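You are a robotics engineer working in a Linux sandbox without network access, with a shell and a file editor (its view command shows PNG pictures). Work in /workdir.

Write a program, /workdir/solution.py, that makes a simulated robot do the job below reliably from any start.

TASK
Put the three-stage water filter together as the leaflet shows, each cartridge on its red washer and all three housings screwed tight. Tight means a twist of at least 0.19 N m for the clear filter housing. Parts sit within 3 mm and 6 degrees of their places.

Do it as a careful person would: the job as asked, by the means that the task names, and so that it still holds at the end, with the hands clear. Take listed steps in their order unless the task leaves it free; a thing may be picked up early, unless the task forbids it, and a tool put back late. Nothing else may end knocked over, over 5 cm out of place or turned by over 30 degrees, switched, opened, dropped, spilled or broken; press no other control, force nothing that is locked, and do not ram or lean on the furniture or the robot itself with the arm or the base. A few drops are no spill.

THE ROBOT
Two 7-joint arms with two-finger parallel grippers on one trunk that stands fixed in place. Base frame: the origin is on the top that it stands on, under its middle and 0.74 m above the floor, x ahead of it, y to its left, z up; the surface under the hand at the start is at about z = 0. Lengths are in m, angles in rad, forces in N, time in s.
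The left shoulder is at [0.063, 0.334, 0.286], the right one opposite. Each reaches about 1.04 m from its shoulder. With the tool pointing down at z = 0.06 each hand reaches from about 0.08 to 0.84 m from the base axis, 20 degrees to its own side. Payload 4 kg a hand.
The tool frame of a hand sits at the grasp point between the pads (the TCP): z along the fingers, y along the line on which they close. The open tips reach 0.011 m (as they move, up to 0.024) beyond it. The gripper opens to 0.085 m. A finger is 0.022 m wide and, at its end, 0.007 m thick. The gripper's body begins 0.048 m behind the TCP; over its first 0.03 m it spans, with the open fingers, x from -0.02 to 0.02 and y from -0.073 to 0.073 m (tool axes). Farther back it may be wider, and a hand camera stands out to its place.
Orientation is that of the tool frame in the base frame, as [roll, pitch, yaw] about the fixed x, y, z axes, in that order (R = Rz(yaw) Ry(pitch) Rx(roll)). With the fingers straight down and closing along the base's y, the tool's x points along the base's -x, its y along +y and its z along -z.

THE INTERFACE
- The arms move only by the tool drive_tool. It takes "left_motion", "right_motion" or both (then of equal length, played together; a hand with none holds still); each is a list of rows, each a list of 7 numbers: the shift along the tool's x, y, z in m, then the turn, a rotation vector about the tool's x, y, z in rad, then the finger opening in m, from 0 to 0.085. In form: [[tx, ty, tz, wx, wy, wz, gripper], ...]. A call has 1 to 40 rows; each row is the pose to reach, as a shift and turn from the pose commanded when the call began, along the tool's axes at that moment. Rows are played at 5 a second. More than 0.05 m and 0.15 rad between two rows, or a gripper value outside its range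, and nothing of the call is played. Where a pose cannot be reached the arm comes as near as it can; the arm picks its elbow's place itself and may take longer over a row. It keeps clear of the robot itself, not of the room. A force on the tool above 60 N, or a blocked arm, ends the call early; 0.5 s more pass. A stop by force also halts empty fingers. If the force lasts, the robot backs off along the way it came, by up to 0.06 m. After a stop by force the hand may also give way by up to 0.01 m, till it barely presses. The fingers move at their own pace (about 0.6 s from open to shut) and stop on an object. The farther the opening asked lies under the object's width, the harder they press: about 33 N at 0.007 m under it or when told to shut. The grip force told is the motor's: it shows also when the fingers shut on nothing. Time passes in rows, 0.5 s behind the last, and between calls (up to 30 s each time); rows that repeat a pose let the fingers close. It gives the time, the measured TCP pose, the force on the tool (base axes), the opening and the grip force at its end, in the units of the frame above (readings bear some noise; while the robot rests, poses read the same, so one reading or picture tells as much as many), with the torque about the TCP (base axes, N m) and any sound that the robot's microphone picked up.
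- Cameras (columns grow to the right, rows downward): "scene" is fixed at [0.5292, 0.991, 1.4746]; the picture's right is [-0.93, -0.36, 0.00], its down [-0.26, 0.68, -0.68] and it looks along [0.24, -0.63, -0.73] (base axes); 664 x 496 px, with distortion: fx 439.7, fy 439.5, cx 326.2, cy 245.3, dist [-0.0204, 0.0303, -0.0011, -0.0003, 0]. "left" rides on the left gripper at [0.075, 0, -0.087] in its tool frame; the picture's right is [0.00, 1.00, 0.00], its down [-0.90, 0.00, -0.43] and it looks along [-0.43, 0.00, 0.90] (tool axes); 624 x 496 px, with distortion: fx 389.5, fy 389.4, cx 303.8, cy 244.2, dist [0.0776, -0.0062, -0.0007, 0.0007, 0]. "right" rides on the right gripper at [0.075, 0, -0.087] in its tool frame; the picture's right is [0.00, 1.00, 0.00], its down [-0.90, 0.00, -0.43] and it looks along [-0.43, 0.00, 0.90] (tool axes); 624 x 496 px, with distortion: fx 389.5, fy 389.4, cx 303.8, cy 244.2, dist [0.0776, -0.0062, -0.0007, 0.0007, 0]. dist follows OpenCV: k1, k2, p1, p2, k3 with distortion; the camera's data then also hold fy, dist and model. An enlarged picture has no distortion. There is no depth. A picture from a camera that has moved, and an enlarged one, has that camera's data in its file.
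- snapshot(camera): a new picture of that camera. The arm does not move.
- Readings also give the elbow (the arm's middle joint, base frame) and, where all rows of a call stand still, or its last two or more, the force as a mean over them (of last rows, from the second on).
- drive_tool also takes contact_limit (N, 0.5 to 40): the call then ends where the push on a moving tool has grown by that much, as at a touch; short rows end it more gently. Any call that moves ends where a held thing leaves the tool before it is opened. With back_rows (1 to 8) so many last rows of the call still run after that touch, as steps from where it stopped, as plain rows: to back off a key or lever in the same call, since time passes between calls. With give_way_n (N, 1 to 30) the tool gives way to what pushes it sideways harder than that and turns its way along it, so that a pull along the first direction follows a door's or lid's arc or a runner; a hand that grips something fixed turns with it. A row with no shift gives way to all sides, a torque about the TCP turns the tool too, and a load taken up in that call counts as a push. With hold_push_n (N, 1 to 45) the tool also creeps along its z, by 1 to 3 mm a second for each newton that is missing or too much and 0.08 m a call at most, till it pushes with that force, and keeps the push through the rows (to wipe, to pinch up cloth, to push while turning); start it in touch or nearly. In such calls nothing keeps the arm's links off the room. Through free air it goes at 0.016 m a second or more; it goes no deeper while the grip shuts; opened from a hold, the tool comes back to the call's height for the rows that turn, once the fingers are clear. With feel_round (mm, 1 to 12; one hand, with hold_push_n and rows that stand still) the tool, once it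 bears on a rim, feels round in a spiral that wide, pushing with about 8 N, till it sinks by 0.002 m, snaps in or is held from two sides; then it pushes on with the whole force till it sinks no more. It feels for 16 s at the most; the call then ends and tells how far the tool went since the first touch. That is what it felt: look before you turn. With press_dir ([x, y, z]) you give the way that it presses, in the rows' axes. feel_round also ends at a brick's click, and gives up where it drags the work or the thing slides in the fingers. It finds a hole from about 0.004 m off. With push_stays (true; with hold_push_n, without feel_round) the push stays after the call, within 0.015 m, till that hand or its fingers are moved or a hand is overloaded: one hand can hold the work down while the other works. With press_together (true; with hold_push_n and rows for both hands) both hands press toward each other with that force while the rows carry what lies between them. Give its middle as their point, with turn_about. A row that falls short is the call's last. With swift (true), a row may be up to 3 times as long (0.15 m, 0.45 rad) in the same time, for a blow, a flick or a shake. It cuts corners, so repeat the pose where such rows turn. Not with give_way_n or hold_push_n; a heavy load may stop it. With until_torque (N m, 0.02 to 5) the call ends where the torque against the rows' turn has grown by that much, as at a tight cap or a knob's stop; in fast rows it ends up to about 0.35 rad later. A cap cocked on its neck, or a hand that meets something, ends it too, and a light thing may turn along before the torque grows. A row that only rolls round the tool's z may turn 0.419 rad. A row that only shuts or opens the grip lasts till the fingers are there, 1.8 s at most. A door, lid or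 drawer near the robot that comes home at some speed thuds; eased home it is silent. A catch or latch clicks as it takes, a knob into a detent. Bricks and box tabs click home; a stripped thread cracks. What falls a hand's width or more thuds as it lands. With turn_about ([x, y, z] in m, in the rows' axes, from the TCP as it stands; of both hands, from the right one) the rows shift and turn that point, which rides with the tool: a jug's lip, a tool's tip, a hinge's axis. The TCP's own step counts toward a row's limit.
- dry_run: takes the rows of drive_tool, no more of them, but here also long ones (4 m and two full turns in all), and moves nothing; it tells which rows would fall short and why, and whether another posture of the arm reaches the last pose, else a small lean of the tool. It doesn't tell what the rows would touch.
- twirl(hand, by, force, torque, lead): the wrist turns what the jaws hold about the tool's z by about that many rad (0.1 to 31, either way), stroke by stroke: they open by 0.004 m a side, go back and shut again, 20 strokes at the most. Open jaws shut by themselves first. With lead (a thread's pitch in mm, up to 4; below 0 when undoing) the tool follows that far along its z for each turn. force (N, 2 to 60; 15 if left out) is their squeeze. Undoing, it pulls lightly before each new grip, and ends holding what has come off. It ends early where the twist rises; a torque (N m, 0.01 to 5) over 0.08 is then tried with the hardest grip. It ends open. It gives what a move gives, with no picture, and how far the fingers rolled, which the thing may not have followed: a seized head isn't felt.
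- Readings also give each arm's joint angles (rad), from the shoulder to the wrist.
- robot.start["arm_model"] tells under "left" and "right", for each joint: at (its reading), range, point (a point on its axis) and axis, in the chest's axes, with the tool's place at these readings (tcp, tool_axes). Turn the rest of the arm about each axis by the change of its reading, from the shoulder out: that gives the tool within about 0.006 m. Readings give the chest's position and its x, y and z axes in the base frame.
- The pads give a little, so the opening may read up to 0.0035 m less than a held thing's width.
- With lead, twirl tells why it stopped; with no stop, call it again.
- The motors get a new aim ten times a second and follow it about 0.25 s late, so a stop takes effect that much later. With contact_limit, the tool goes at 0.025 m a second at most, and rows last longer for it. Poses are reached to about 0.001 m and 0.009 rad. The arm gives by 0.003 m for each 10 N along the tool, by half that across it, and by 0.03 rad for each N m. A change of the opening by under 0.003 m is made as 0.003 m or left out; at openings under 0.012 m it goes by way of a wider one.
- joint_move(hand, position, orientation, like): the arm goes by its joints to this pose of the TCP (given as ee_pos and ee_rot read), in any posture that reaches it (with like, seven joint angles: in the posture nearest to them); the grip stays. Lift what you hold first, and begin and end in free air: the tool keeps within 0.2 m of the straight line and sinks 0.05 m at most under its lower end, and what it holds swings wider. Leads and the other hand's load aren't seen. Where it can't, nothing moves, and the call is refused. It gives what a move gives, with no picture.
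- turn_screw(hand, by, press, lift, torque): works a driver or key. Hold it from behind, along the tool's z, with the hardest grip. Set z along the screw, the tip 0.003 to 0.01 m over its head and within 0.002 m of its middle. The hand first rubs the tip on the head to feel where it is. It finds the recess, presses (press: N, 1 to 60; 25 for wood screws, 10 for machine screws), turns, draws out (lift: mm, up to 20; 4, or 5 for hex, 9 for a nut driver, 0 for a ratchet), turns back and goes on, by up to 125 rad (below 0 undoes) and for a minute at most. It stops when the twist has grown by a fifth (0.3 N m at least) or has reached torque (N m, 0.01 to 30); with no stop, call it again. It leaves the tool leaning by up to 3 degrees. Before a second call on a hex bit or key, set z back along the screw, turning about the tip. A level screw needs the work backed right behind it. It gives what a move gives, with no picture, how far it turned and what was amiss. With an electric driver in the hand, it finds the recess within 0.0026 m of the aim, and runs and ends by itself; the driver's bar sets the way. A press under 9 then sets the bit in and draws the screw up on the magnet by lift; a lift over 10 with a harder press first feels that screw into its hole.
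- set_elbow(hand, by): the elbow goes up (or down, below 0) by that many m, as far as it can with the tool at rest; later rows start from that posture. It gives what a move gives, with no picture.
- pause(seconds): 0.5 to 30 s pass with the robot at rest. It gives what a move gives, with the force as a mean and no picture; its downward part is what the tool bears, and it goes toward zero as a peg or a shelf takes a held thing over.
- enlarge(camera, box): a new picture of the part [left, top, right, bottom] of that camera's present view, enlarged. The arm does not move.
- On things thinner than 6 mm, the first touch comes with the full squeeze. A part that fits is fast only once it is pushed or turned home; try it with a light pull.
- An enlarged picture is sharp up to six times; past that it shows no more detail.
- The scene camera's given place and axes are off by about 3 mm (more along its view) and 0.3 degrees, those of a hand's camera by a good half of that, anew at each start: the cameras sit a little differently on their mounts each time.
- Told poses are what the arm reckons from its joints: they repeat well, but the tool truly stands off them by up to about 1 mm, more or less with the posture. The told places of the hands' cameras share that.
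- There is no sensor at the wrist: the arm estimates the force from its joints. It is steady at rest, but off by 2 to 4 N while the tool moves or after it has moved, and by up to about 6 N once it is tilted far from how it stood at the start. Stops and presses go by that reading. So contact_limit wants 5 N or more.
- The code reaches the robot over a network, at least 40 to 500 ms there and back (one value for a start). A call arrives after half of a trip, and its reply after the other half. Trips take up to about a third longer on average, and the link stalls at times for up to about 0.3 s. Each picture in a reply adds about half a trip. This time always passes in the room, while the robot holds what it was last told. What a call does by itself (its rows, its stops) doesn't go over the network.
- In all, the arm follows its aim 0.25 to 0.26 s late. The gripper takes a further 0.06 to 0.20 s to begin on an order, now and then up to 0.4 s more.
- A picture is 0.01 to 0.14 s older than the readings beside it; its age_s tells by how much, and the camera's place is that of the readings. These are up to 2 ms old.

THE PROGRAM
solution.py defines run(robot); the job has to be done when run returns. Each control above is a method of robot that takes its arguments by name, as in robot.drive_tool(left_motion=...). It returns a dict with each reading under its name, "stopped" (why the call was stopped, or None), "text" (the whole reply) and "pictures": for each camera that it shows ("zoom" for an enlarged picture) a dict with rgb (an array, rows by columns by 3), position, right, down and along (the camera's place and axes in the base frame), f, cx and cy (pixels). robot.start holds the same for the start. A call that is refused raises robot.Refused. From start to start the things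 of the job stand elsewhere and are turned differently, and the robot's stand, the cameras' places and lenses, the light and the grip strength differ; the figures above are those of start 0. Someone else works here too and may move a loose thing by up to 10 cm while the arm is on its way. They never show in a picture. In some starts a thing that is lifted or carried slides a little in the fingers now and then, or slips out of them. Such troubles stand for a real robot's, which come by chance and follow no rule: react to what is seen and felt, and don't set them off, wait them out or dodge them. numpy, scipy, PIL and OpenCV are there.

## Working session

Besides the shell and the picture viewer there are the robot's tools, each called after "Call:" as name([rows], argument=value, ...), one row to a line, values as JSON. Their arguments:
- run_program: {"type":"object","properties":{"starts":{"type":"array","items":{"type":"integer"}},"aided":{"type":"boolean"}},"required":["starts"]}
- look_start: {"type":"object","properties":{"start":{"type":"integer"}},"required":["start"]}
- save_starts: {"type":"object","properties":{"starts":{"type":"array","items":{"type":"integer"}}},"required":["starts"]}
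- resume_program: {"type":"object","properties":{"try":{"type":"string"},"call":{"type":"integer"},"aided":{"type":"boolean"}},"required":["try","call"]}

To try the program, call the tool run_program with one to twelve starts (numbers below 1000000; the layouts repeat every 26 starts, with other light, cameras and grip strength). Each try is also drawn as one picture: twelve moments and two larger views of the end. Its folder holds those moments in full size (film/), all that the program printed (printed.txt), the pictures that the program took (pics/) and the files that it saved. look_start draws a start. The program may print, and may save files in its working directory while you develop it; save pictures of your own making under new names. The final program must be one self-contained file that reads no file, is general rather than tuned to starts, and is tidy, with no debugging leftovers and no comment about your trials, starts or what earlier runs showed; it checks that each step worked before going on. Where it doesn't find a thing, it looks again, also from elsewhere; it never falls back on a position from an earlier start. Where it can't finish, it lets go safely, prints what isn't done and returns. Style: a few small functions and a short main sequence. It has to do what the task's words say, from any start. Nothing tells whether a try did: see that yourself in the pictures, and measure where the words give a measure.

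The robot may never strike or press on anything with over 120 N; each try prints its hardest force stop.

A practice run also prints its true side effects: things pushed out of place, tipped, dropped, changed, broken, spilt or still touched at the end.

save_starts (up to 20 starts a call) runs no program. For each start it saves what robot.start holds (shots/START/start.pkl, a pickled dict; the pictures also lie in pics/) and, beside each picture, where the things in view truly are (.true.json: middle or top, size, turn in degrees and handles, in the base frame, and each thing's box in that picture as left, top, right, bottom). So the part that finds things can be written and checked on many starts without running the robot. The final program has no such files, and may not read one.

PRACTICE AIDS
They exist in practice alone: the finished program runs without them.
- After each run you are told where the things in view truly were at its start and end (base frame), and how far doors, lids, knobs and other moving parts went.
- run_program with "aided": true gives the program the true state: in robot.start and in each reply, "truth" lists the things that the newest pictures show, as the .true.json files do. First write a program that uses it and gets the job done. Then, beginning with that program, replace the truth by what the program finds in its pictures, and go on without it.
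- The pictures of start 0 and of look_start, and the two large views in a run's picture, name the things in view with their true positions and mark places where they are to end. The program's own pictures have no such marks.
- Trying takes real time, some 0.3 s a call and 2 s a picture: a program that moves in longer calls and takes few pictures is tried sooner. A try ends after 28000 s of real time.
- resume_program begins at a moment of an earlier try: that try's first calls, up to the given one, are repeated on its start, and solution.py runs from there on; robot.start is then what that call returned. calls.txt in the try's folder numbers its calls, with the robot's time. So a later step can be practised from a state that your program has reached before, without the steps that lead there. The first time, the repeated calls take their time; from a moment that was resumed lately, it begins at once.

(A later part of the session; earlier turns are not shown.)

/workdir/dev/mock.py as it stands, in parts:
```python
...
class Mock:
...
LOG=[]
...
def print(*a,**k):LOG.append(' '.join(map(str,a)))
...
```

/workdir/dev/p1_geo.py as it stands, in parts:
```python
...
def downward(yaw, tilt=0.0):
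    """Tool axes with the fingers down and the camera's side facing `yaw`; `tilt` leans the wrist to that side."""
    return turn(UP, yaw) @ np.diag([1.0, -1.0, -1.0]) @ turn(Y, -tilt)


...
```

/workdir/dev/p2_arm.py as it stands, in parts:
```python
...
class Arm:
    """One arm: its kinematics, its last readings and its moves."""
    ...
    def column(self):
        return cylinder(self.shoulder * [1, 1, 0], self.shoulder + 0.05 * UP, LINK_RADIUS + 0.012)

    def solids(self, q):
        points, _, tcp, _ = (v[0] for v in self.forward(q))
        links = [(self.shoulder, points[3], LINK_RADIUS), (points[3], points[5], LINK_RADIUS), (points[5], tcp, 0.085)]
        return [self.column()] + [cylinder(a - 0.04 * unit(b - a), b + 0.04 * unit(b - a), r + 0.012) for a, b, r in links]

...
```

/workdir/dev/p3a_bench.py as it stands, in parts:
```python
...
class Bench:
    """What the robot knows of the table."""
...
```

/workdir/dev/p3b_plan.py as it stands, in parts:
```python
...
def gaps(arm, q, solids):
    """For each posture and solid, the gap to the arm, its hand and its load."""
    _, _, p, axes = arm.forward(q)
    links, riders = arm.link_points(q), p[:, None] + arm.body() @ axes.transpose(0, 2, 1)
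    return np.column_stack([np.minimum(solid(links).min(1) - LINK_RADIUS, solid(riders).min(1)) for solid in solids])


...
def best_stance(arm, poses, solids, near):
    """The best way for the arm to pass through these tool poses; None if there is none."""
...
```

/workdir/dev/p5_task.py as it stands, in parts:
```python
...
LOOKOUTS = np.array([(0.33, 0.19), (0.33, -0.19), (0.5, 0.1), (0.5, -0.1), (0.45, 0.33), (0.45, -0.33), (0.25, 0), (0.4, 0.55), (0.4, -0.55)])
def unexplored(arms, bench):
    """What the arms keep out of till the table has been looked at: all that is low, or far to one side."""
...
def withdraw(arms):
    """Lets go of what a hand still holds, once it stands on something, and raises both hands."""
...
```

```bash
cd /workdir/dev && cat p5_task.py
```

```text
# ---------------------------------------------------------------- the job

ATTEMPTS = 6
NUDGE, TIGHT = 0.05, 0.3  # rad, N m; the twist asked for is 0.19 N m
LOOKOUTS = np.array([(0.33, 0.19), (0.33, -0.19), (0.5, 0.1), (0.5, -0.1), (0.45, 0.33), (0.45, -0.33), (0.25, 0), (0.4, 0.55), (0.4, -0.55)])


def unexplored(arms, bench):
    """What the arms keep out of till the table has been looked at: all that is low, or far to one side."""
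    solids = MAST + [block([[0, 0, 1, 0.28]])]
    for arm in arms:
        past_base = 0 if bench.base is None else 0.5 + bench.base[1] * arm.outward[1]
        solids += beyond(max(0.33, arm.p @ arm.outward + 0.1, past_base) * arm.outward, arm.outward)
    return solids


def look_round(arms, bench, place):
    """Pictures of the table from high over a place, with the wrist turned to four sides."""
    arm, solids, views = arms[int(place[1] < 0)], bench.solids() if bench.homes else unexplored(arms, bench), []
    stance = best_stance(arm, [(np.array([max(place[0], 0.25), place[1], 0.39]), downward(0))], solids, arm.q)
    if not stance:
        return []
    rolls = np.sort((stance.q[6] + YAWS[::6] + np.pi) % (2 * np.pi) - np.pi).clip(-2.9, 2.9)[::1 if arm.q[6] < 0 else -1]
    postures = np.column_stack([np.tile(stance.q[:6], (4, 1)), rolls])
    if gaps(arm, postures, solids).min() < 0.005:
        return []
    make_room(arm, [stance.q], solids)
    arm.grip(WIDE)
    for q in postures:
        travel(arm, q, solids)
        views.append(arm.look())
    arm.camera.calibrate(views)
    return views


def survey(arms, bench):
    """Looks over the middle of the table and past both ends of the base, and from more places while something is missing."""
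    first, second = LOOKOUTS[:2][np.argsort([abs(arm.p[1]) for arm in arms])]
    views = look_round(arms, bench, first)
    for place in [second, *LOOKOUTS[2:]]:
        views += look_round(arms, bench, place)
        try:
            bench.base = find_fixture(views, "base", bench.base)
            for end in placed(bench.base, np.outer([-0.3, 0.3], X))[:, :2]:
                if all(np.linalg.norm(view.p[:2] - end) > 0.2 for view in views):
                    views += look_round(arms, bench, end)
            return read_bench(views, bench)
        except Trouble as trouble:
            missing = trouble
    raise missing


def glide(arm, p, axes=None):
    stopped = arm.slide(p, axes)
    if stopped:
        raise Trouble(f"the {arm.side} hand was stopped ({stopped})")


def lower(arm, p):
    """Lowers the hand till it is there or touches something; gives the height that it fell short by."""
    arm.slide(p, step=0.004, contact_limit=8)
    return arm.p[2] - p[2]


def approach(bench, plan):
    """Brings the open hand just over the part; gives the pose for gripping it, or None if it lies otherwise than planned."""
    arm, part, kind = plan.arm, plan.part, plan.part.kind
    planned, views = replace(part), []
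    make_room(arm, [plan.pick.q, plan.put.q], bench.solids())
    arm.grip(2 * kind.radius + kind.play)
    travel(arm, plan.pick.q, bench.solids())
    for shift in (0.01, 0.005):
        views.append(arm.look())
        seen = anyhow(views, part, shift)
        if seen.score < FAINT:
            raise Trouble(f"the {kind.name} is no longer where it was")
        part.foot, part.axis = seen.foot, seen.axis
        if np.linalg.norm(part.middle - planned.middle) > 0.012 or part.axis @ planned.axis < 0.98 or planned.at_rest > part.at_rest:
            return None
        p, axes = planned.carry(plan.pick.p, plan.pick.axes, part)
        rise = part.points()[:, 2].max() + 0.012 - (p + finger_points(arm.opening) @ axes.T)[:, 2].min()
        glide(arm, p + rise * UP, axes)
    return p


def pick(arm, bench, part, p):
    kind = part.kind
    short = lower(arm, p)
    if short > (0.003 if part.at_rest or kind is WASHER else 0.008):
        tips = [arm.p + arm.axes @ [0, side * (arm.opening / 2 + 0.005), tip_reach(arm.opening)] for side in (-1, 1)]
        bench.bumps += [cylinder(tip * [1, 1, 0], tip + 0.005 * UP, 0.008) for tip in tips]
        raise Trouble(f"the fingers do not get round the {kind.name}")
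    if short > 0.001 and not part.at_rest:
        glide(arm, arm.p + 0.002 * UP)
    arm.grip(2 * kind.radius - 0.012)
    if not arm.holds(kind):
        raise Trouble(f"the fingers missed the {kind.name}")
    arm.hold(part)


def gauge(arm, view):
    """Measures how far the held part has slid and swung in the fingers."""
    held, kind = arm.held(), arm.load.kind
    if kind is WASHER:
        seen = examine([view], held, [0.005 * UP])
    else:
        shifts, swing = [0.012 * UP, 0.004 * np.cross(arm.axes[:, 1], UP)], [0.06 * arm.axes[:, 1]]
        seen = examine([view], replace(held, foot=held.foot - 0.004 * UP), shifts, swing, kind.height - kind.depth)
    if seen.score > FAINT:
        arm.hold(seen)


def put(arm, part, target):
    """Sets the held part down, feeling for the way in if it catches on something, and lets go."""
    def caught(margin=0.0):
        return arm.holds(kind) and arm.held().foot[2] > target.foot[2] + kind.snag + margin

    kind = part.kind
    p, axes = arm.held().carry(arm.p, arm.axes, target)
    for rise in (kind.entry, kind.entry - 0.003):
        glide(arm, p + rise * UP, axes)
    lower(arm, p - 0.002 * UP)
    if caught():
        gauge(arm, arm.look())
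    if caught():
        arm.drive([[0] * 6 + [arm.opening]] * 3, hold_push_n=10, feel_round=4, press_dir=(-UP @ arm.axes).tolist())
    if caught(0.004) or not arm.holds(kind):
        raise Trouble(f"the {kind.name} does not go into its place")
    arm.grip(2 * kind.radius + kind.play)
    arm.load, part.foot, part.axis = None, target.foot, target.axis
    glide(arm, arm.p + 0.09 * UP)


def deliver(bench, plan, stage):
    """Takes the held part to a stage, or with none to its target; if that fails, it goes back to where it came from."""
    arm, part, kind = plan.arm, plan.part, plan.part.kind
    try:
        glide(arm, arm.p + LIFT * UP)
        travel(arm, plan.put.q, bench.solids(part))
        if stage is not None:
            glide(arm, plan.put.p + past_camera(kind, plan.put.axes)[-1], plan.put.axes)
        view = arm.look()
        gauge(arm, view)
        if stage is not None:
            confirm(view, bench, bench.stack(stage)[-1], 0.012)
        put(arm, part, plan.target if stage is None else bench.seated(kind, stage))
    except Trouble:
        if arm.holds(kind):
            arm.slide(arm.p + max(arm.forward(plan.put.q)[2][0, 2] - arm.p[2], 0) * UP)
            travel(arm, plan.pick.q, bench.solids(part))
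            gauge(arm, arm.look())
            put(arm, part, part)
        elif arm.load:
            part.foot, part.axis = arm.held().foot, arm.held().axis
        raise


def fit(arms, bench, kind, stage):
    """Puts a part of this kind on a socket."""
    for _ in range(ATTEMPTS):
        seat = bench.seated(kind, stage)
        plan = plan_fit(arms, bench, seat)
        p = approach(bench, plan)
        if p is None:
            continue
        pick(plan.arm, bench, plan.part, p)
        deliver(bench, plan, stage if plan.target is seat else None)
        if plan.target is seat:
            confirm(plan.arm.look(), bench, plan.part, 0.004)
            bench.loose.remove(plan.part)
            bench.fitted.append((kind, stage))
            bench.bumps.clear()
            return
    raise Trouble(f"the {kind.name} does not get to its socket")


def tighten(arm, down, sweep, least):
    """Nudges the housing on, by `least` and then till it resists; gives whether it did within the hand's sweep."""
    def nudge():
        arm.spin(NUDGE, down)
        return arm.twist

    unloaded, twists = np.mean([nudge() for _ in range(4)]), []
    arm.grip(2 * HOUSING.radius - 0.012)
    for angle in np.arange(NUDGE, sweep - 4 * NUDGE, NUDGE):
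        twists.append(nudge() - unloaded)
        if angle > least and sum(twists[-4:]) > 4 * TIGHT:
            return True
    return False


def wind(arm, bench, stage, axes, sweep):
    """Screws the housing between the open fingers down, stroke by stroke; gives whether it came tight."""
    for _ in range(int(THREAD / sweep) + ATTEMPTS):
        rest = THREAD - bench.turned[stage]
        if rest > 0.5:
            arm.grip(2 * HOUSING.radius - 0.012)
            arm.spin(min(sweep, rest - 0.3), -axes[2], until_torque=0.6)
        tight = rest <= 0.5 and tighten(arm, -axes[2], sweep, rest)
        arm.grip(STROKE_OPENING)
        angle = -Rotation.from_matrix(arm.axes @ axes.T).as_rotvec()[2]
        bench.turned[stage] += angle if rest > 0.5 else angle - 4 * NUDGE
        if tight:
            return True
        arm.spin(-angle, -axes[2])
    return False


def screw(arms, bench, stage):
    arm, sweep, stance = plan_strokes(arms, bench, bench.seated(HOUSING, stage))
    make_room(arm, [stance.q], bench.solids())
    arm.grip(STROKE_OPENING)
    travel(arm, stance.q, bench.solids())
    view = arm.look()
    for kind in (HOUSING, STEPS[3 + stage][0]):
        confirm(view, bench, bench.seated(kind, stage), 0.012)
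    p = bench.seated(HOUSING, stage).grasp_place(downward(0), HOUSING.depth)
    glide(arm, p + 0.04 * UP, stance.axes)
    if lower(arm, p) > 0.003:
        raise Trouble("the fingers do not get round the housing")
    if not wind(arm, bench, stage, stance.axes, sweep):
        raise Trouble("the housing does not come tight")
    bench.tight.append(stage)
    glide(arm, arm.p + 0.07 * UP)


def withdraw(arms):
    """Lets go of what a hand still holds, once it stands on something, and raises both hands."""
    for arm in arms:
        if arm.load and arm.holds(arm.load.kind):
            lower(arm, arm.p - arm.held().points()[:, 2].min() * UP)
        if arm.load or arm.width - arm.opening > 0.003:
            arm.grip(min(arm.opening + 0.03, WIDE))
        arm.load = None
        arm.slide(arm.p + max(0.33 - arm.p[2], 0) * UP)


def persist(step, arms, bench, *details):
    """Does a step; after any trouble the robot draws back, looks at the table anew and tries again."""
    for _ in range(ATTEMPTS - 1):
        try:
            return step(arms, bench, *details)
        except Trouble as trouble:
            print(f"Trying again: {trouble}.")
            withdraw(arms)
            survey(arms, bench)
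    step(arms, bench, *details)


def run(robot):
    arms, bench = [Arm(robot, "left"), Arm(robot, "right")], Bench()
    arms[0].other, arms[1].other = arms[::-1]
    try:
        withdraw(arms)
        survey(arms, bench)
        for kind, stage in STEPS:
            persist(fit, arms, bench, kind, stage)
            if kind is HOUSING:
                persist(screw, arms, bench, stage)
        print("The filter is assembled.")
    except (Trouble, robot.Refused) as trouble:
        undone = [f"fitting the {kind.name} of stage {stage + 1}" for kind, stage in STEPS if (kind, stage) not in bench.fitted]
        undone += [f"tightening stage {stage + 1}" for stage in range(3) if stage not in bench.tight]
        print(f"Giving up: {trouble}. Not done: {', '.join(undone)}.")
    withdraw(arms)
```

```bash
cd /workdir/dev && cat p4a.py p4b.py p4c.py
```

```text
# ---------------------------------------------------------------- seeing

BRIGHT, RED, BLUE = np.eye(3)  # log brightness and two log colour ratios, whose steps do not depend on the light
CLEAR, FAINT = 0.55, 0.25  # scores of a model that surely shows, and of one that hardly does
# Each probe of a model is a point on an edge, the way out across it, the step in colour there and the thing's thickness.
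Model = namedtuple("Model", "probes round gain")
Sighting = namedtuple("Sighting", "score origin axes")


class Camera:
    """A hand's camera: its lens, and where it sits in the tool's axes."""

    def __init__(self, picture, p, axes):
        lens = np.array([[picture["f"], 0, picture["cx"]], [0, picture.get("fy", picture["f"]), picture["cy"]], [0, 0, 1]])
        self.eye = (picture["position"] - p) @ axes
        self.matrix = lens @ [picture["right"], picture["down"], picture["along"]] @ axes
        self.maps = cv2.initUndistortRectifyMap(lens, np.array(picture.get("dist", np.zeros(5))), None, lens,
                                                picture["rgb"].shape[1::-1], cv2.CV_32FC1)

    def calibrate(self, views):
        """Corrects the camera's place by where the wide open fingers show."""
        fingers = View(self, np.mean([view.rgb for view in views], 0), np.zeros(3), np.eye(3))
        self.eye = self.eye - refine([fingers], FINGERS, np.zeros(3), np.eye(3), 0.005 * np.eye(3)).origin


class View:
    """A picture taken with the tool at (p, axes); given their opening, the fingers are blanked out."""

    def __init__(self, camera, rgb, p, axes, opening=None):
        self.camera, self.rgb, self.p, self.axes, self.opening = camera, rgb, p, axes, opening
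        logs = np.log(cv2.GaussianBlur(np.float32(rgb), (0, 0), 0.8) + 10)
        channels = logs @ np.float32([[1 / 3, 1, -1], [1 / 3, -2, 0], [1 / 3, 1, 1]])
        self.image = cv2.remap(channels, *camera.maps, cv2.INTER_LINEAR, borderValue=[np.nan] * 3)
        for side in (-1, 1) if opening else ():
            self.blank(p + finger_points(opening) * [1, side, 1] @ axes.T)

    def fresh(self):
        return View(self.camera, self.rgb, self.p, self.axes, self.opening)

    @property
    def eye(self):
        return self.p + self.axes @ self.camera.eye

    def pixels(self, points):
        image = (points - self.eye) @ (self.axes @ self.camera.matrix.T)
        return np.float32(image[..., :2] / np.maximum(image[..., 2:], 1e-3))

    def colours(self, points):
        """The colours at rows of points; NaN where they are not in the picture."""
        return cv2.remap(self.image, self.pixels(points), None, cv2.INTER_LINEAR, borderValue=[np.nan] * 3)

    def blank(self, points):
        """Takes a convex thing out of the picture."""
        cv2.fillConvexPoly(self.image, cv2.convexHull(np.int32(self.pixels(points).clip(-3e4, 3e4).round())), [np.nan] * 3)


def arc(radius, z, way, step, span=(0, 180), count=10, thick=1.0):
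    """Probes on a circle, over a span of degrees from the side that faces the camera; `way` is (outward, upward)."""
    a = np.radians(np.linspace(*span, 2 * count + 1)[1::2])
    outward = np.column_stack([np.cos(a), np.sin(a), 0 * a])
    return np.hstack([radius * outward + z * UP, way[0] * outward + way[1] * UP, np.tile([*step, thick], (count, 1))])


def line(a, b, way, step, count=4, thick=1.0):
    return np.hstack([np.linspace(a, b, 2 * count + 1)[1::2], np.tile([*way, *step, thick], (count, 1))])


def flank(radius, low, high, step, count=4, thick=1.0):
    """Probes on the outline of a cylinder's side."""
    return line([0.2 * radius, radius, low], [0.2 * radius, radius, high], Y, step, count, thick)


def mirrored(round, *probes, gain=1.0):
    half = np.vstack(probes)
    return Model(np.vstack([half, half * [1, -1, 1, 1, -1, 1, 1, 1, 1, 1]]), round, gain)


def cartridge_model(side, lying):
    """A cartridge whose side differs from its white caps by this step."""
    pale = 2 * BRIGHT - 5 * BLUE
    bands = [arc(r, z, (-up, up), side, (0, 75), 3 if lying else 6, 0.004)
             for r, z, up in ((0.0193, 0.0066, -1), (0.02, 0.0918, 1)) if side.any()]
    if lying:
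        ends = [arc(0.0195, z, (0, up), pale, count=6, thick=0.004) for z, up in ((0, -1), (0.1, 1))]
        return mirrored(True, flank(0.0194, 0.01, 0.09, pale + side, 8), *ends, *bands)
    hole = [arc(0.00645, 0.0984, (-1, 0), 3 * BRIGHT, span, count) for span, count in (((0, 100), 12), ((100, 180), 6))]
    return mirrored(True, *hole, arc(0.0199, 0.0984, (1, 0.5), pale, (90, 180), 8), flank(0.0194, 0.01, 0.07, pale + side, 6),
                    *(bands or [arc(0.02, 0, (1, -1), pale, (0, 75), 6, 0.002)]))


TINT, PAPER = 7 * BLUE - 2 * BRIGHT, 3 * BRIGHT - 8 * BLUE
SIDES = {WHITE: 0 * BLUE, BLACK: -4 * BRIGHT, ORANGE: -2 * BLUE - 2 * BRIGHT}
UPRIGHT = {
    WASHER: mirrored(True, arc(0.0202, 0.0005, (1, 0), 2 * RED, (0, 90), 8), arc(0.0202, 0.003, (1, 0), 2 * RED, (90, 180), 8),
                     arc(0.006, 0.003, (-1, 0), 2 * RED, count=3)),
    HOUSING: mirrored(True, arc(0.028, 0.002, (1, -1), TINT, (0, 90), 8, 0.002), arc(0.0272, 0.0116, (-1, 1), 7 * BLUE, (0, 70), 5, 0.002),
                      arc(0.028, 0.0815, (0.3, -2), 7 * BLUE, (0, 75), 12), arc(0.0275, 0.1135, (-0.3, 2), 7 * BLUE, (0, 75), 12),
                      flank(0.0276, 0.084, 0.112, TINT, 4, 0.002), arc(0.0277, 0.1135, (1, 0.5), TINT, (80, 180), 12, 0.002), gain=1.5),
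    SOCKET: mirrored(True, arc(0.0235, 0.001, (1, 0), 2 * BLUE, (0, 90), 6, 0.003), arc(0.0225, 0.0102, (1, 0), 2 * BLUE, (90, 180), 6, 0.003),
                     arc(0.0063, 0.0117, (1, 0), -2 * BLUE, (0, 90), 3), arc(0.0063, 0.0272, (1, 0), -2 * BLUE, (90, 180), 3)),
    **{kind: cartridge_model(side, False) for kind, side in SIDES.items()}}
LYING = {**UPRIGHT, **{kind: cartridge_model(side, True) for kind, side in SIDES.items()}}
FIXTURES = {
    "base": mirrored(False, line([-0.15, 0.055, 0.037], [0.15, 0.055, 0.037], Y, PAPER, 8),
                     *[line([x, 0, 0.037], [x, 0.045, 0.037], np.sign(x) * X, PAPER, 5) for x in (-0.16, 0.16)],
                     *[arc(0.0235, 0.046, (1, 0), -3 * BRIGHT, count=4) + np.append(x, np.zeros(9)) for x in SOCKETS]),
    "leaflet": mirrored(False, line([0.096, 0, 0], [0.096, 0.21, 0], X, PAPER, 6), line([0.096, 0.21, 0], [0.023, 0.21, 0.13], Y, PAPER, 8))}
FINGERS = mirrored(False, line([0.011, 0.0435, 0.0087], [0.011, 0.0485, 0.0087], X + UP / 2, -2 * BRIGHT),
                   line([0.007, 0.0425, 0.0112], [-0.007, 0.0425, 0.0112], -Y, -2 * BRIGHT),
                   line([-0.0106, 0.0425, 0.005], [-0.0106, 0.0425, -0.022], -Y, -2 * BRIGHT))


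def match(views, model, origins, axes, reach):
    """For each pose, how well the model's edges show there (up to about 1), judged from `reach` on either side of them."""
    point, way, step, thick = np.split(model.probes, [3, 6, 9], axis=1)
    pairs, count = np.vstack([point - way * np.minimum(reach, thick), point + way * reach]), len(point)
    total, seen = np.zeros((2, len(origins)))
    for view in views:
        middles = origins + axes @ point.mean(0)
        inside = np.flatnonzero((np.abs(view.pixels(middles) - view.image.shape[1::-1] * np.array(0.5)) < 380).all(1))
        for rows in np.array_split(inside, 1 + len(inside) // 2000) if len(inside) else ():
            frames = axes[rows]
            if model.round:
                across = unit(np.cross(frames[:, :, 2], view.eye - origins[rows]))
                frames = np.stack([np.cross(across, frames[:, :, 2]), across, frames[:, :, 2]], 2)
            colours = view.colours(origins[rows, None] + pairs @ frames.transpose(0, 2, 1))
            steps = np.tanh(np.einsum("npc,pc->np", colours[:, :count] - colours[:, count:], np.float32(step)))
            total[rows] += np.nansum(steps, 1)
            seen[rows] += np.isfinite(steps).sum(1)
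    return model.gain * total / (0.8 * seen + 0.2 * count * np.sqrt(len(views)))


def refine(views, model, origin, axes, shifts, turns=(), pivot=0 * UP):
    """The best pose near a guess. `shifts` and `turns` (about a point of the model) are the ways in which it may be off."""
    ways = np.array([[*way, 0, 0, 0] for way in shifts] + [[0, 0, 0, *way] for way in turns])
    finest = 0.003 * min(np.linalg.norm(view.eye - origin - axes @ pivot) for view in views)
    coarsest = max(0.6 * np.abs(ways[:, :3]).max(), finest)

    def poses(amounts):
        change = amounts @ ways
        turned = Rotation.from_rotvec(change[:, 3:]).as_matrix() @ axes
        return origin + change[:, :3] + (axes - turned) @ pivot, turned

    random, mean, spread = np.random.default_rng(0), np.zeros(len(ways)), np.eye(len(ways)) / 3
    for reach in [*np.geomspace(coarsest, finest, 6), finest, finest, finest]:
        amounts = random.multivariate_normal(mean, spread, 100 * len(ways))
        best = amounts[np.argsort(-match(views, model, *poses(amounts), reach))[:10 * len(ways)]]
        mean, spread = best.mean(0), 1.5 * np.cov(best.T) + 0.15 * spread
    origins, turned = poses(mean[None])
    return Sighting(match(views, model, origins, turned, 2 * finest)[0], origins[0], turned[0])


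def search(views, model, places, attitudes, spacing, count):
    """The best few distinct poses among all these places and attitudes."""
    scores = np.array([match(views, model, places, np.tile(axes, (len(places), 1, 1)), 0.8 * spacing) for axes in attitudes])
    best, found = scores.max(0), []
    for _ in range(count):
        i = best.argmax()
        found.append((places[i], attitudes[scores[:, i].argmax()]))
        best[np.linalg.norm(places - places[i], axis=1) < 0.03] = -1
    return found


def grid(spacing, z, centre=(0.45, 0), reach=(0.45, 0.9)):
    x, y = np.meshgrid(*[np.arange(c - r, c + r, spacing) for c, r in zip(centre, reach)])
    return np.column_stack([x.ravel(), y.ravel(), np.full(x.size, z)])


def find_fixture(views, name, known=None):
    """The (x, y, yaw) of the base or the leaflet; it is looked for near its known pose, if there is one."""
    places, yaws = (grid(0.018, 0), YAWS) if known is None else (grid(0.018, 0, known[:2], (0.15, 0.15)), known[2] + YAWS[:7] - YAWS[3])
    starts = search(views, FIXTURES[name], places, turn(UP, np.append(yaws, yaws + YAWS[1] / 2)), 0.018, 6)
    best = max((refine(views, FIXTURES[name], *start, 0.018 * LEVEL, [0.1 * UP]) for start in starts), key=lambda seen: seen.score)
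    if best.score < FAINT:
        raise Trouble(f"the {name} is not in sight")
    return np.append(best.origin[:2], heading(best.axes[:, 0]))


def examine(views, part, shifts, turns=(), pivot=None):
    """A part's best pose near its supposed one; the turns are about its middle, or so far over its foot."""
    pivot = part.kind.height / 2 if pivot is None else pivot
    seen = refine(views, (LYING if part.lying else UPRIGHT)[part.kind], part.foot, leaning(part.axis), shifts, turns, pivot * UP)
    return Part(part.kind, seen.origin, seen.axes[:, 2], seen.score)


def at_rest(views, kind, place, shift):
    return examine(views, Part(kind, np.append(place[:2], kind.rest)), shift * LEVEL)


def anyhow(views, part, shift):
    """A part's pose near a guess: at rest on its tray, unless it shows clearly better in some other way."""
    free = examine(views, part, shift * np.eye(3), shift / max(part.kind.height / 2, 0.03) * leaning(part.axis).T[:2])
    standing = at_rest(views, part.kind, free.foot, shift)
    return standing if standing.score > 0.85 * free.score and not free.lying else free


def colour_fits(views, part):
    """Whether a cartridge has the right step in colour from its cap to its side."""
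    steps = [np.full(3, np.nan)]
    for view in views:
        side = np.cross(np.cross(part.axis, unit(view.eye - part.middle)), part.axis)
        if np.linalg.norm(side) > 0.2:
            cap, wall = view.colours(part.foot + np.array([[[0.0965, 0.019], [0.065, 0.02]]]) @ [part.axis, unit(side)])[0]
            steps.append(wall - cap)
    bright, _, blue = np.ma.median(np.ma.masked_invalid(steps), 0).filled(0)
    return part.kind not in SIDES or part.kind is (ORANGE if blue < -0.4 else BLACK if bright < -0.8 else WHITE)


def fallen_guesses(views, last):
    """Poses in which a part may have come down, near where it was last known to be."""
    kind, guesses = last.kind, [last]
    if kind is WASHER:
        heights, attitudes = (0.002, BASE_TOP, WASHER.seat + 0.008), [np.eye(3)]
    else:
        heights, attitudes = [kind.radius + 0.006], turn(UP, np.radians(np.arange(0, 360, 10))) @ turn(Y, np.pi / 2)
    for z in heights:
        for foot, axes in search(views, LYING[kind], grid(0.007, z, last.foot[:2], (0.35, 0.35)), attitudes, 0.007, 5):
            guess = Part(kind, foot, axes[:, 2])
            backward = kind in SIDES and (guess.middle - last.foot) @ guess.axis < 0
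            guesses.append(Part(kind, foot + kind.height * guess.axis, -guess.axis) if backward else guess)
    return guesses


def find_part(views, kind, known):
    """The part of this kind that shows best: standing on its tray or else fallen near one of the known ones."""
    places = search(views, UPRIGHT[kind], grid(0.005, kind.rest), [np.eye(3)], 0.005, 5)
    seen = [at_rest(views, kind, place, 0.005) for place, _ in places]
    if all(part.score < CLEAR or not colour_fits(views, part) for part in seen):
        seen += [anyhow(views, guess, 0.01) for last in known for guess in fallen_guesses(views, last)]
    seen = [part for part in seen if part.score > FAINT and colour_fits(views, part)]
    if not seen:
        raise Trouble(f"a {kind.name} is not in sight")
    return max(seen, key=lambda part: part.score)


def read_bench(views, bench):
    """Finds the base, the leaflet and all loose parts; each is taken out of the pictures once it is found."""
    def blank(*things):
        for view, points in product(views, things):
            view.blank(points)

    views = [view.fresh() for view in views]
    bench.base, bench.leaflet = find_fixture(views, "base", bench.base), find_fixture(views, "leaflet", bench.leaflet)
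    blank(placed(bench.leaflet, LEAFLET), *[bench.seated(*step).points(0.003) for step in bench.fitted])
    seen = {last: anyhow(views, last, 0.01) for last in bench.loose}
    loose = [part for part in seen.values() if part.score > CLEAR]
    blank(*[part.points(0.003) for part in loose])
    wanted = Counter(step[0] for step in STEPS if step not in bench.fitted) - Counter(part.kind for part in loose)
    for kind in wanted.elements():
        if kind is HOUSING:
            blank(placed(bench.base, 1.03 * PLATE))
        loose.append(find_part(views, kind, [last for last in seen if last.kind is kind and seen[last] not in loose]))
        blank(loose[-1].points(0.003))
    bench.loose, bench.homes = loose, bench.homes or [replace(part) for part in loose]


def confirm(view, bench, part, tolerance):
    """Checks that a part shows on the base where it is supposed to, and corrects the base's place by it."""
    seen = examine([view], part, 0.006 * LEVEL)
    if seen.score < FAINT or np.linalg.norm(seen.foot - part.foot) > tolerance:
        raise Trouble(f"the {part.kind.name} is not in its place")
    bench.base[:2] += (seen.foot - part.foot)[:2]
```

```bash
cd /workdir/dev && cat m2.py mock.py par.sh build.sh log.py drop.py seed1.py inject.py ed.py
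```

```text
from mock import *
import mock
from builtins import print
for n in map(int,sys.argv[1:]):
    m=Mock(n);arms=[Arm(m,'left'),Arm(m,'right')];arms[0].other,arms[1].other=arms[::-1];b=Bench();mock.LOG.clear()
    withdraw(arms);survey(arms,b);q=[a.q.copy() for a in arms];t=m.t;survey(arms,b)
    n2=[len(look_round(arms,b,p)) for p in LOOKOUTS]
    print(n,mock.LOG,round(t),q[0][:3],q[1][:3],n2)
import pickle,sys,time,traceback
import numpy as np
exec(''.join(open('/workdir/dev/'+f+'.py').read() for f in('p1_geo','p2_arm','p3a_bench','p3b_plan','p4a','p4b','p4c','p5_task')))
np.set_printoptions(precision=3,suppress=True,linewidth=200)
L=pickle.load(open('/workdir/dev/layouts.pkl','rb'))
def world(s,jit=None):
    T=L[s%26];g=lambda k:[t for t in T if k in t['name']]
    pose=lambda t,d=0:np.array([*t['centre'][:2],np.radians(t['yaw']+d)])+(0 if jit is None else jit.uniform(-1,1,3)*[.015,.008,.08])
    w=pose(g('white sed')[0]);loose=[]
    for x,c in((0,WHITE),(0.07,BLACK),(-0.07,ORANGE)):
        loose+=[Part(c,placed(w,np.array([x,0,0.004]))),Part(WASHER,placed(w,np.array([x,-0.093,0.013])))]
    h=pose(g('housing tray')[0])
    for x,y in((-0.062,-0.045),(0.062,-0.045),(0,0.045)):loose.append(Part(HOUSING,placed(h,np.array([x,y,0.004]))))
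    return Bench(pose(g('base')[0]),pose(g('leaflet')[0],-90),loose,[replace(p) for p in loose])
class Mock:
    class Refused(Exception):pass
    def __init__(s,n):
        s.start=pickle.load(open(f'/workdir/shots/{n%26}/start.pkl','rb'));s.bench=world(n,np.random.default_rng(n) if n>=26 else None)
        s.k={k:Arm(s,k) for k in('left','right')};s.t=0;s.calls=0;s.turned=0;s.warn=[];s.w={k:0.085 for k in s.k}
        for a in s.k.values():a.q=a.follow(a.q,a.p,a.axes)
    def reply(s,stopped=None):
        r={'stopped':stopped,'time':s.t};s.calls+=1;s.t+=0.7
        for k,a in s.k.items():
            _,_,p,ax=(v[0] for v in a.forward(a.q))
            r.update({k+'_ee_pos':p,k+'_ee_rot':Rotation.from_matrix(ax).as_euler('xyz'),k+'_joint angles':a.q,k+'_width':s.w[k],k+'_wrist_torque':[0,0,0.7 if s.turned>18.7 and s.w[k]<.06 else .1],k+'_force':[0,0,0]})
        return r
    def pause(s,seconds):s.t+=seconds;return s.reply()
    def joint_move(s,hand,position,orientation,like):
        a=s.k[hand];s.t+=np.abs(a.q-like).max()/0.45;a.q=np.array(like);s.turned=0;return s.reply()
    def drive_tool(s,left_motion=None,right_motion=None,**kw):
        k='left' if left_motion else 'right';rows=np.array(left_motion or right_motion);a=s.k[k]
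        assert 1<=len(rows)<=40
        d=np.diff(np.vstack([np.zeros(7),rows]),axis=0)
        assert np.linalg.norm(d[:,:3],axis=1).max()<=.05 and (np.linalg.norm(d[:,3:6],axis=1).max()<=.15 or np.abs(d[:,3:5]).max()<1e-9) and 0<=rows[-1,6]<=.085,rows
        _,_,p,ax=(v[0] for v in a.forward(a.q))
        for r in rows:
            a.q=a.follow(a.q,p+ax@r[:3],ax@Rotation.from_rotvec(r[3:6]).as_matrix());s.t+=0.2
            if a.slack(a.q)<-0.0:s.warn.append(f'limit {k} {a.q.round(2)} '+' '.join(f.name for f in traceback.extract_stack()[-6:-2]))
        o=rows[-1,6];s.w[k]=o+0.012 if min(abs(o-0.028),abs(o-0.044))<1e-6 else o
        if abs(o-.044)<1e-6:s.turned+=np.linalg.norm(rows[-1,3:6])
        return s.reply()
class Cam:
    def calibrate(s,v):pass
class V:pass
def _look(s):s.camera=Cam();v=V();v.bench=s.robot.bench;v.p=s.p;return v
Arm.look=_look
def find_fixture(v,name,known=None):return v[0].bench.base
def read_bench(v,b):
    LOG.append(len(v))
    if not b.homes:
        w=v[0].bench;b.base,b.leaflet,b.loose,b.homes=w.base,w.leaflet,w.loose,w.homes
def anyhow(v,part,shift):return replace(part,score=1)
def examine(v,part,*a):return replace(part,score=1)
LOG=[]
_print=print
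def print(*a,**k):LOG.append(' '.join(map(str,a)))
if __name__=='__main__':
  for n in map(int,sys.argv[1:]):
    m=Mock(n);t=time.time();LOG.clear()
    try:run(m);res=LOG
    except Exception as e:res='FAIL '+traceback.format_exc()[-500:]
    _print(n,res,f'sim {m.t:.0f}s calls {m.calls} cpu {time.time()-t:.0f}s',m.warn[:1],flush=True)
#!/bin/bash
# par.sh script from to
export OMP_NUM_THREADS=1 OPENBLAS_NUM_THREADS=1
(python3 $1 $(seq $2 2 $3) > /tmp/a.txt 2>&1 & python3 $1 $(seq $(($2+1)) 2 $3) > /tmp/b.txt 2>&1; wait); sort -s -n -k1,1 /tmp/a.txt /tmp/b.txt
#!/bin/bash
cd /workdir/dev; cat p1_geo.py p2_arm.py p3a_bench.py p3b_plan.py p4a.py p4b.py p4c.py p5_task.py "$@" > /workdir/solution.py; wc -l /workdir/solution.py


# ======== dev shim: logs only
import pickle, traceback
np.set_printoptions(precision=1, suppress=True, linewidth=200)
META, CLOCK, TAG, TRUTH, FORCE = [], [0], ["start"], [None], {}
def log(*a): print(f"{CLOCK[0]:.0f}", *[round(float(x), 2) if isinstance(x, float) else x for x in a], flush=True)
_note = Arm.note
def note(self, reply):
    CLOCK[0] = reply["time"]; FORCE[self.side] = np.array(reply[self.side + "_force"])
    if reply["stopped"] and not any(w in reply["stopped"] for w in ("contact", "torque", "twist", "changed by as much", "it sank")): log("STOPPED", reply["stopped"][:90])
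    return _note(self, reply)
Arm.note = note
def look(self):
    r = self.robot.snapshot(camera=self.side); picture = r["pictures"][self.side]; TRUTH[0] = r.get("truth")
    self.camera = self.camera or Camera(picture, self.p, self.axes)
    META.append(dict(tag=TAG[-1], side=self.side, p=self.p, axes=self.axes, width=self.width, truth=r.get("truth"), q=self.q, t=CLOCK[0]))
    view = View(self.camera, picture["rgb"], self.p, self.axes, self.width)
    return view
Arm.look = look
def true_of(part, truth=None):
    name = {"w": "washer" if part.kind is WASHER else "white", "b": "black", "o": "orange", "h": "filter housing", "s": "base"}[part.kind.name[0]]
    c = [t for t in truth or TRUTH[0] or [] if name in t["name"] and (part.kind not in SIDES or "cartridge" in t["name"])]
    if not c: return "-"
    if part.kind is SOCKET:
        t = c[0]; return min((part.foot - placed([*t["centre"][:2], np.radians(t["yaw"])], np.array([x, 0, .04])) for x in SOCKETS), key=np.linalg.norm) * 1e3
    t = min(c, key=lambda t: np.linalg.norm(t["centre"] - part.middle))
    return f"{(part.middle - t['centre']) * 1e3}" + (f" tilt {t['tilt']} vs {np.degrees(np.arccos(min(part.axis[2], 1))):.1f}" if t["tilt"] > 1.5 or part.axis[2] < .9996 else "")
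def tagged(name, tag):
    f = globals()[name]
    def g(*a, **k):
        TAG.append(tag(*a))
        try: return f(*a, **k)
        except Trouble as e:
            if not hasattr(e, "told"): e.told = log("TROUBLE in", TAG[-1], e)
            raise
        finally: TAG.pop()
    globals()[name] = g
def after(name, report):
    f = globals()[name]
    def g(*a, **k):
        r = f(*a, **k); report(r, *a); return r
    globals()[name] = g
def told_survey(r, views, bench):
    T = [t for m in META[-len(views):] for t in m["truth"] or []]
    log("bench", len(views), bench.base * [1e3, 1e3, 57.3], *[f"\n      {p.kind.name} {p.foot * 1e3} {p.score:.2f} err {true_of(p, T)}" for p in bench.loose if len(META) > len(views) or p.score < .55])
after("read_bench", told_survey)
after("anyhow", lambda r, *a: TAG[-1][0] == "pick" and log("  see", r.kind.name, f"{r.score:.2f}", r.at_rest, true_of(r)))
after("examine", lambda r, *a: TAG[-1][0] in ("peek", "check", "screw", "put") and log("  ", TAG[-1][0], r.kind.name, f"{r.score:.2f}", "moved", (r.foot - a[1].foot) * 1e3, "err", true_of(r)))
after("lower", lambda r, arm, p: log("  lower short", round(r * 1e3, 1), FORCE[arm.side]))
after("plan_fit", lambda r, *a: log("==", r.part.kind.name, r.arm.side, "lying" * bool(r.part.lying), "to", r.target.foot * 1e3, "tilt", round(np.degrees(np.arccos(min(1, -r.put.axes[2, 2])))), f"cost {r.pick.cost:.1f} {r.put.cost:.1f}"))
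TW, BENCH, LOW, STATES = [], [None], {}, []
after("plan_strokes", lambda r, *a: log("  strokes", r[0].side, round(np.degrees(r[1])), "tilt", round(np.degrees(np.arccos(min(1, -r[2].axes[2, 2]))))))
_spin = Arm.spin
def spin(self, angle, lead, **k):
    r = _spin(self, angle, lead, **k)
    if angle > 0: TW.append(("!" if r else "") + ("/" if angle > .06 else "o" if self.opening > .06 else "") + f"{self.twist * 100:.0f}")
    return r
Arm.spin = spin
def screwed(r, arms, bench, stage):
    log("  screwed", round(bench.turned[stage], 2), *TW); TW.clear()
    arm = min(arms, key=lambda a: np.linalg.norm(a.p - bench.seated(HOUSING, stage).middle)); TAG.append(("screwed", stage))
    s = examine([arm.look()], bench.seated(HOUSING, stage), [0.012 * UP]); TAG.pop(); log("  height", s.foot[2] * 1e3, s.score, true_of(s))
after("screw", screwed)
_swing = Arm.swing
def swing(self, q):
    q0 = self.q; r = _swing(self, q)
    if r: log("SWING", r[:80], self.side, q0.round(3).tolist(), q.round(3).tolist(), self.other.q.round(3).tolist(), self.width)
    elif np.abs(self.q - q).max() > .15: log("SWING OFF", self.side, (self.q - q) * 57.3)
    return r
Arm.swing = swing
_note2 = Arm.note
def note(self, reply):
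    r = _note2(self, reply); b = BENCH[0]
    if "heard" in reply["text"].lower() or "sound" in reply["text"].lower():
        log("  SOUND", [l for l in reply["text"].splitlines() if "sound" in l.lower() or "heard" in l.lower()][0][:100])
    if b is not None and b.homes:
        L = self.link_points(self.q)[0]; g = [s(L).min() - LINK_RADIUS for s in b.furniture()[2:] + b.limits()]
        H = self.p + hand_points(self.width) @ self.axes.T; g += [s(H).min() for s in b.limits()]
        k = (self.side, str(TAG[-1]), int(np.argmin(g)))
        if min(g) < min(LOW.get(k, 1), .008): LOW[k] = min(g)
    return r
Arm.note = note
_read = read_bench
def read_bench(views, bench):
    BENCH[0] = bench; STATES.append((len(META), len(views), pickle.dumps({k: [(p.kind.name, p.foot, p.axis) for p in v] if k in ("loose", "homes") else len(v) if k == "fitted" else v for k, v in vars(bench).items() if k != "bumps"})))
    try: return _read(views, bench)
    except Trouble as e: log("  MISSING", len(views), e); raise
tagged("survey", lambda *a: "survey")
tagged("approach", lambda bench, plan: ("pick", plan.part.kind.name))
tagged("deliver", lambda bench, plan, stage: ("peek", plan.part.kind.name, stage))
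tagged("put", lambda arm, part, target: ("put", part.kind.name))
_drive = Arm.drive
def drive(self, rows, **k):
    p = self.p; r = _drive(self, rows, **k)
    if "feel_round" in k: log("  FEEL", (self.p - p) * 1e3, bool(r))
    return r
Arm.drive = drive
tagged("fit", lambda arms, bench, kind, stage: ("check", kind.name, stage))
tagged("screw", lambda arms, bench, stage: ("screw", stage))
_run = run
def run(robot):
    try: _run(robot)
    except Exception: log(traceback.format_exc()[-900:])
    log("LOW", {k: round(v * 1e3) for k, v in LOW.items()})
    pickle.dump(META, open("meta.pkl", "wb")); pickle.dump(STATES, open("states.pkl", "wb"))
    print(" " * 2000)


# ======== dev shim: lets parts fall on purpose, to practise on toppled ones
RNG, DROPS = [None], []
_deliver2 = deliver
def deliver(bench, plan, stage):
    arm = plan.arm
    if RNG[0] is None:
        RNG[0] = np.random.default_rng(int(abs(arm.robot.start["left_ee_pos"][0]) * 1e5) + SEED)
        DROPS.extend(RNG[0].choice(g) for g in GROUPS)
    if len(bench.fitted) in DROPS:
        DROPS.remove(len(bench.fitted))
        h = RNG[0].uniform(.06, .12); w = np.append(RNG[0].normal(0, .1, 2), 0)
        arm.slide(arm.p + h * UP, Rotation.from_rotvec(w).as_matrix() @ arm.axes)
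        log("  DROP", round(h, 3), np.degrees(w))
        held = arm.held(); o = arm.opening; arm.grip(o + .024); arm.grip(o)
        plan.part.foot, plan.part.axis = held.foot, held.axis
        raise Trouble("dropped on purpose")
    _deliver2(bench, plan, stage)

SEED, GROUPS = 0, ([3, 4, 5], [6, 7, 8])


# ======== dev shim: aims off on purpose
RNG = [None]
_put2 = put
def put(arm, part, target):
    if RNG[0] is None: RNG[0] = np.random.default_rng(int(abs(arm.robot.start["left_ee_pos"][0]) * 1e5))
    if target is not part and TAG[-1][-1] is not None and not getattr(part, "aimed", 0):
        part.aimed = 1
        a, r = RNG[0].uniform(0, 2 * np.pi), RNG[0].uniform(.002, .0045)
        off = r * np.array([np.cos(a), np.sin(a), 0]); log("  OFFSET", off * 1e3, round(r * 1e3, 1))
        _put2(arm, part, replace(target, foot=target.foot + off)); part.foot = target.foot
    else: _put2(arm, part, target)
def sub(f,a,b):
    s=open(f).read(); assert s.count(a)==1,(f,a,s.count(a)); open(f,'w').write(s.replace(a,b))
def swap(f,start,end,text):
    """replaces from `start` up to (not including) `end`"""
    s=open(f).read(); assert s.count(start)==1,(f,start,s.count(start)); i=s.index(start); j=s.index(end,i+1) if end else len(s)
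    open(f,'w').write(s[:i]+text+s[j:])
```

```bash
cd /workdir/dev && cat > m3.py <<'E'
from mock import *
import mock
from builtins import print
for n in map(int,sys.argv[1:]):
    m=Mock(n);arms=[Arm(m,'left'),Arm(m,'right')];arms[0].other,arms[1].other=arms[::-1];b=Bench();mock.LOG.clear()
    withdraw(arms)
    first, second = LOOKOUTS[:2][np.argsort([abs(arm.p[1]) for arm in arms])]
    place=first
    arm=arms[int(place[1]<0)];solids=unexplored(arms,b)
    st=best_stance(arm, [(np.array([max(place[0], 0.25), place[1], 0.39]), downward(0))], solids, arm.q)
    allS=solids+[arm.column()]+arm.other.solids(arm.other.q)
    print(n,arm.side,arm.p,arm.other.p,'\n q',arm.q,'\n st',st.q,'\n',gaps(arm,np.array([arm.q,st.q]),allS), '\n',gaps(arm,np.linspace(arm.q,st.q,20),allS).min(0))
E
python3 m3.py 0 1 2 3; python3 m2.py 0 2>&1 | tail -20
```

```text
0 left [ 0.459 -0.024  0.367] [ 0.472 -0.413  0.33 ] 
 q [ 0.671  0.555 -0.109  0.916  0.056  1.672  2.384] 
 st [-1.229 -0.314 -1.285  1.617 -0.301  1.614 -0.056] 
 [[0.444 0.286 0.076 0.09  0.05  0.454 0.414 0.192 0.38  0.211 0.209 0.217]
 [0.373 0.163 0.095 0.083 0.073 0.658 0.618 0.202 0.445 0.312 0.309 0.44 ]] 
 [ 0.373  0.163  0.076 -0.029 -0.044  0.454  0.414  0.192  0.38   0.211  0.209  0.217]
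1 left [0.543 0.018 0.33 ] [ 0.348 -0.301  0.35 ] 
 q [ 0.455  0.692 -0.3    0.812  0.192  1.66   2.468] 
 st [-1.228 -0.314 -1.285  1.617 -0.301  1.614 -0.056] 
 [[0.455 0.33  0.039 0.074 0.034 0.383 0.343 0.188 0.456 0.466 0.277 0.198]
 [0.373 0.163 0.095 0.083 0.073 0.547 0.507 0.202 0.445 0.452 0.362 0.31 ]] 
 [ 0.373  0.163  0.039 -0.045 -0.068  0.383  0.343  0.188  0.445  0.452  0.277  0.198]
2 left [0.536 0.091 0.33 ] [ 0.434 -0.452  0.33 ] 
 q [ 0.341  0.56  -0.241  1.037  0.127  1.557  2.59 ] 
 st [-1.229 -0.314 -1.285  1.617 -0.301  1.614 -0.056] 
 [[0.481 0.337 0.039 0.042 0.002 0.608 0.568 0.192 0.501 0.392 0.396 0.379]
 [0.373 0.163 0.095 0.083 0.073 0.698 0.658 0.202 0.445 0.354 0.348 0.47 ]] 
 [ 0.373  0.163  0.039 -0.041 -0.063  0.608  0.568  0.192  0.445  0.354  0.348  0.379]
3 left [0.46  0.032 0.366] [ 0.219 -0.642  0.33 ] 
 q [ 0.545  0.462 -0.172  1.076  0.079  1.609  2.444] 
 st [-1.229 -0.314 -1.285  1.617 -0.301  1.613 -0.056] 
 [[0.444 0.301 0.075 0.059 0.019 0.738 0.698 0.196 0.417 0.383 0.409 0.543]
 [0.373 0.163 0.095 0.083 0.073 0.888 0.848 0.202 0.445 0.44  0.44  0.656]] 
 [ 0.373  0.163  0.075 -0.027 -0.035  0.738  0.698  0.196  0.417  0.383  0.409  0.543]
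Traceback (most recent call last):
  File "/workdir/dev/m2.py", line 6, in <module>
    withdraw(arms);survey(arms,b);q=[a.q.copy() for a in arms];t=m.t;survey(arms,b)
                   ~~~~~~^^^^^^^^
  File "<string>", line 819, in survey
  File "<string>", line 810, in look_round
  File "<string>", line 394, in travel
mock.Trouble: no free way for the left arm
```

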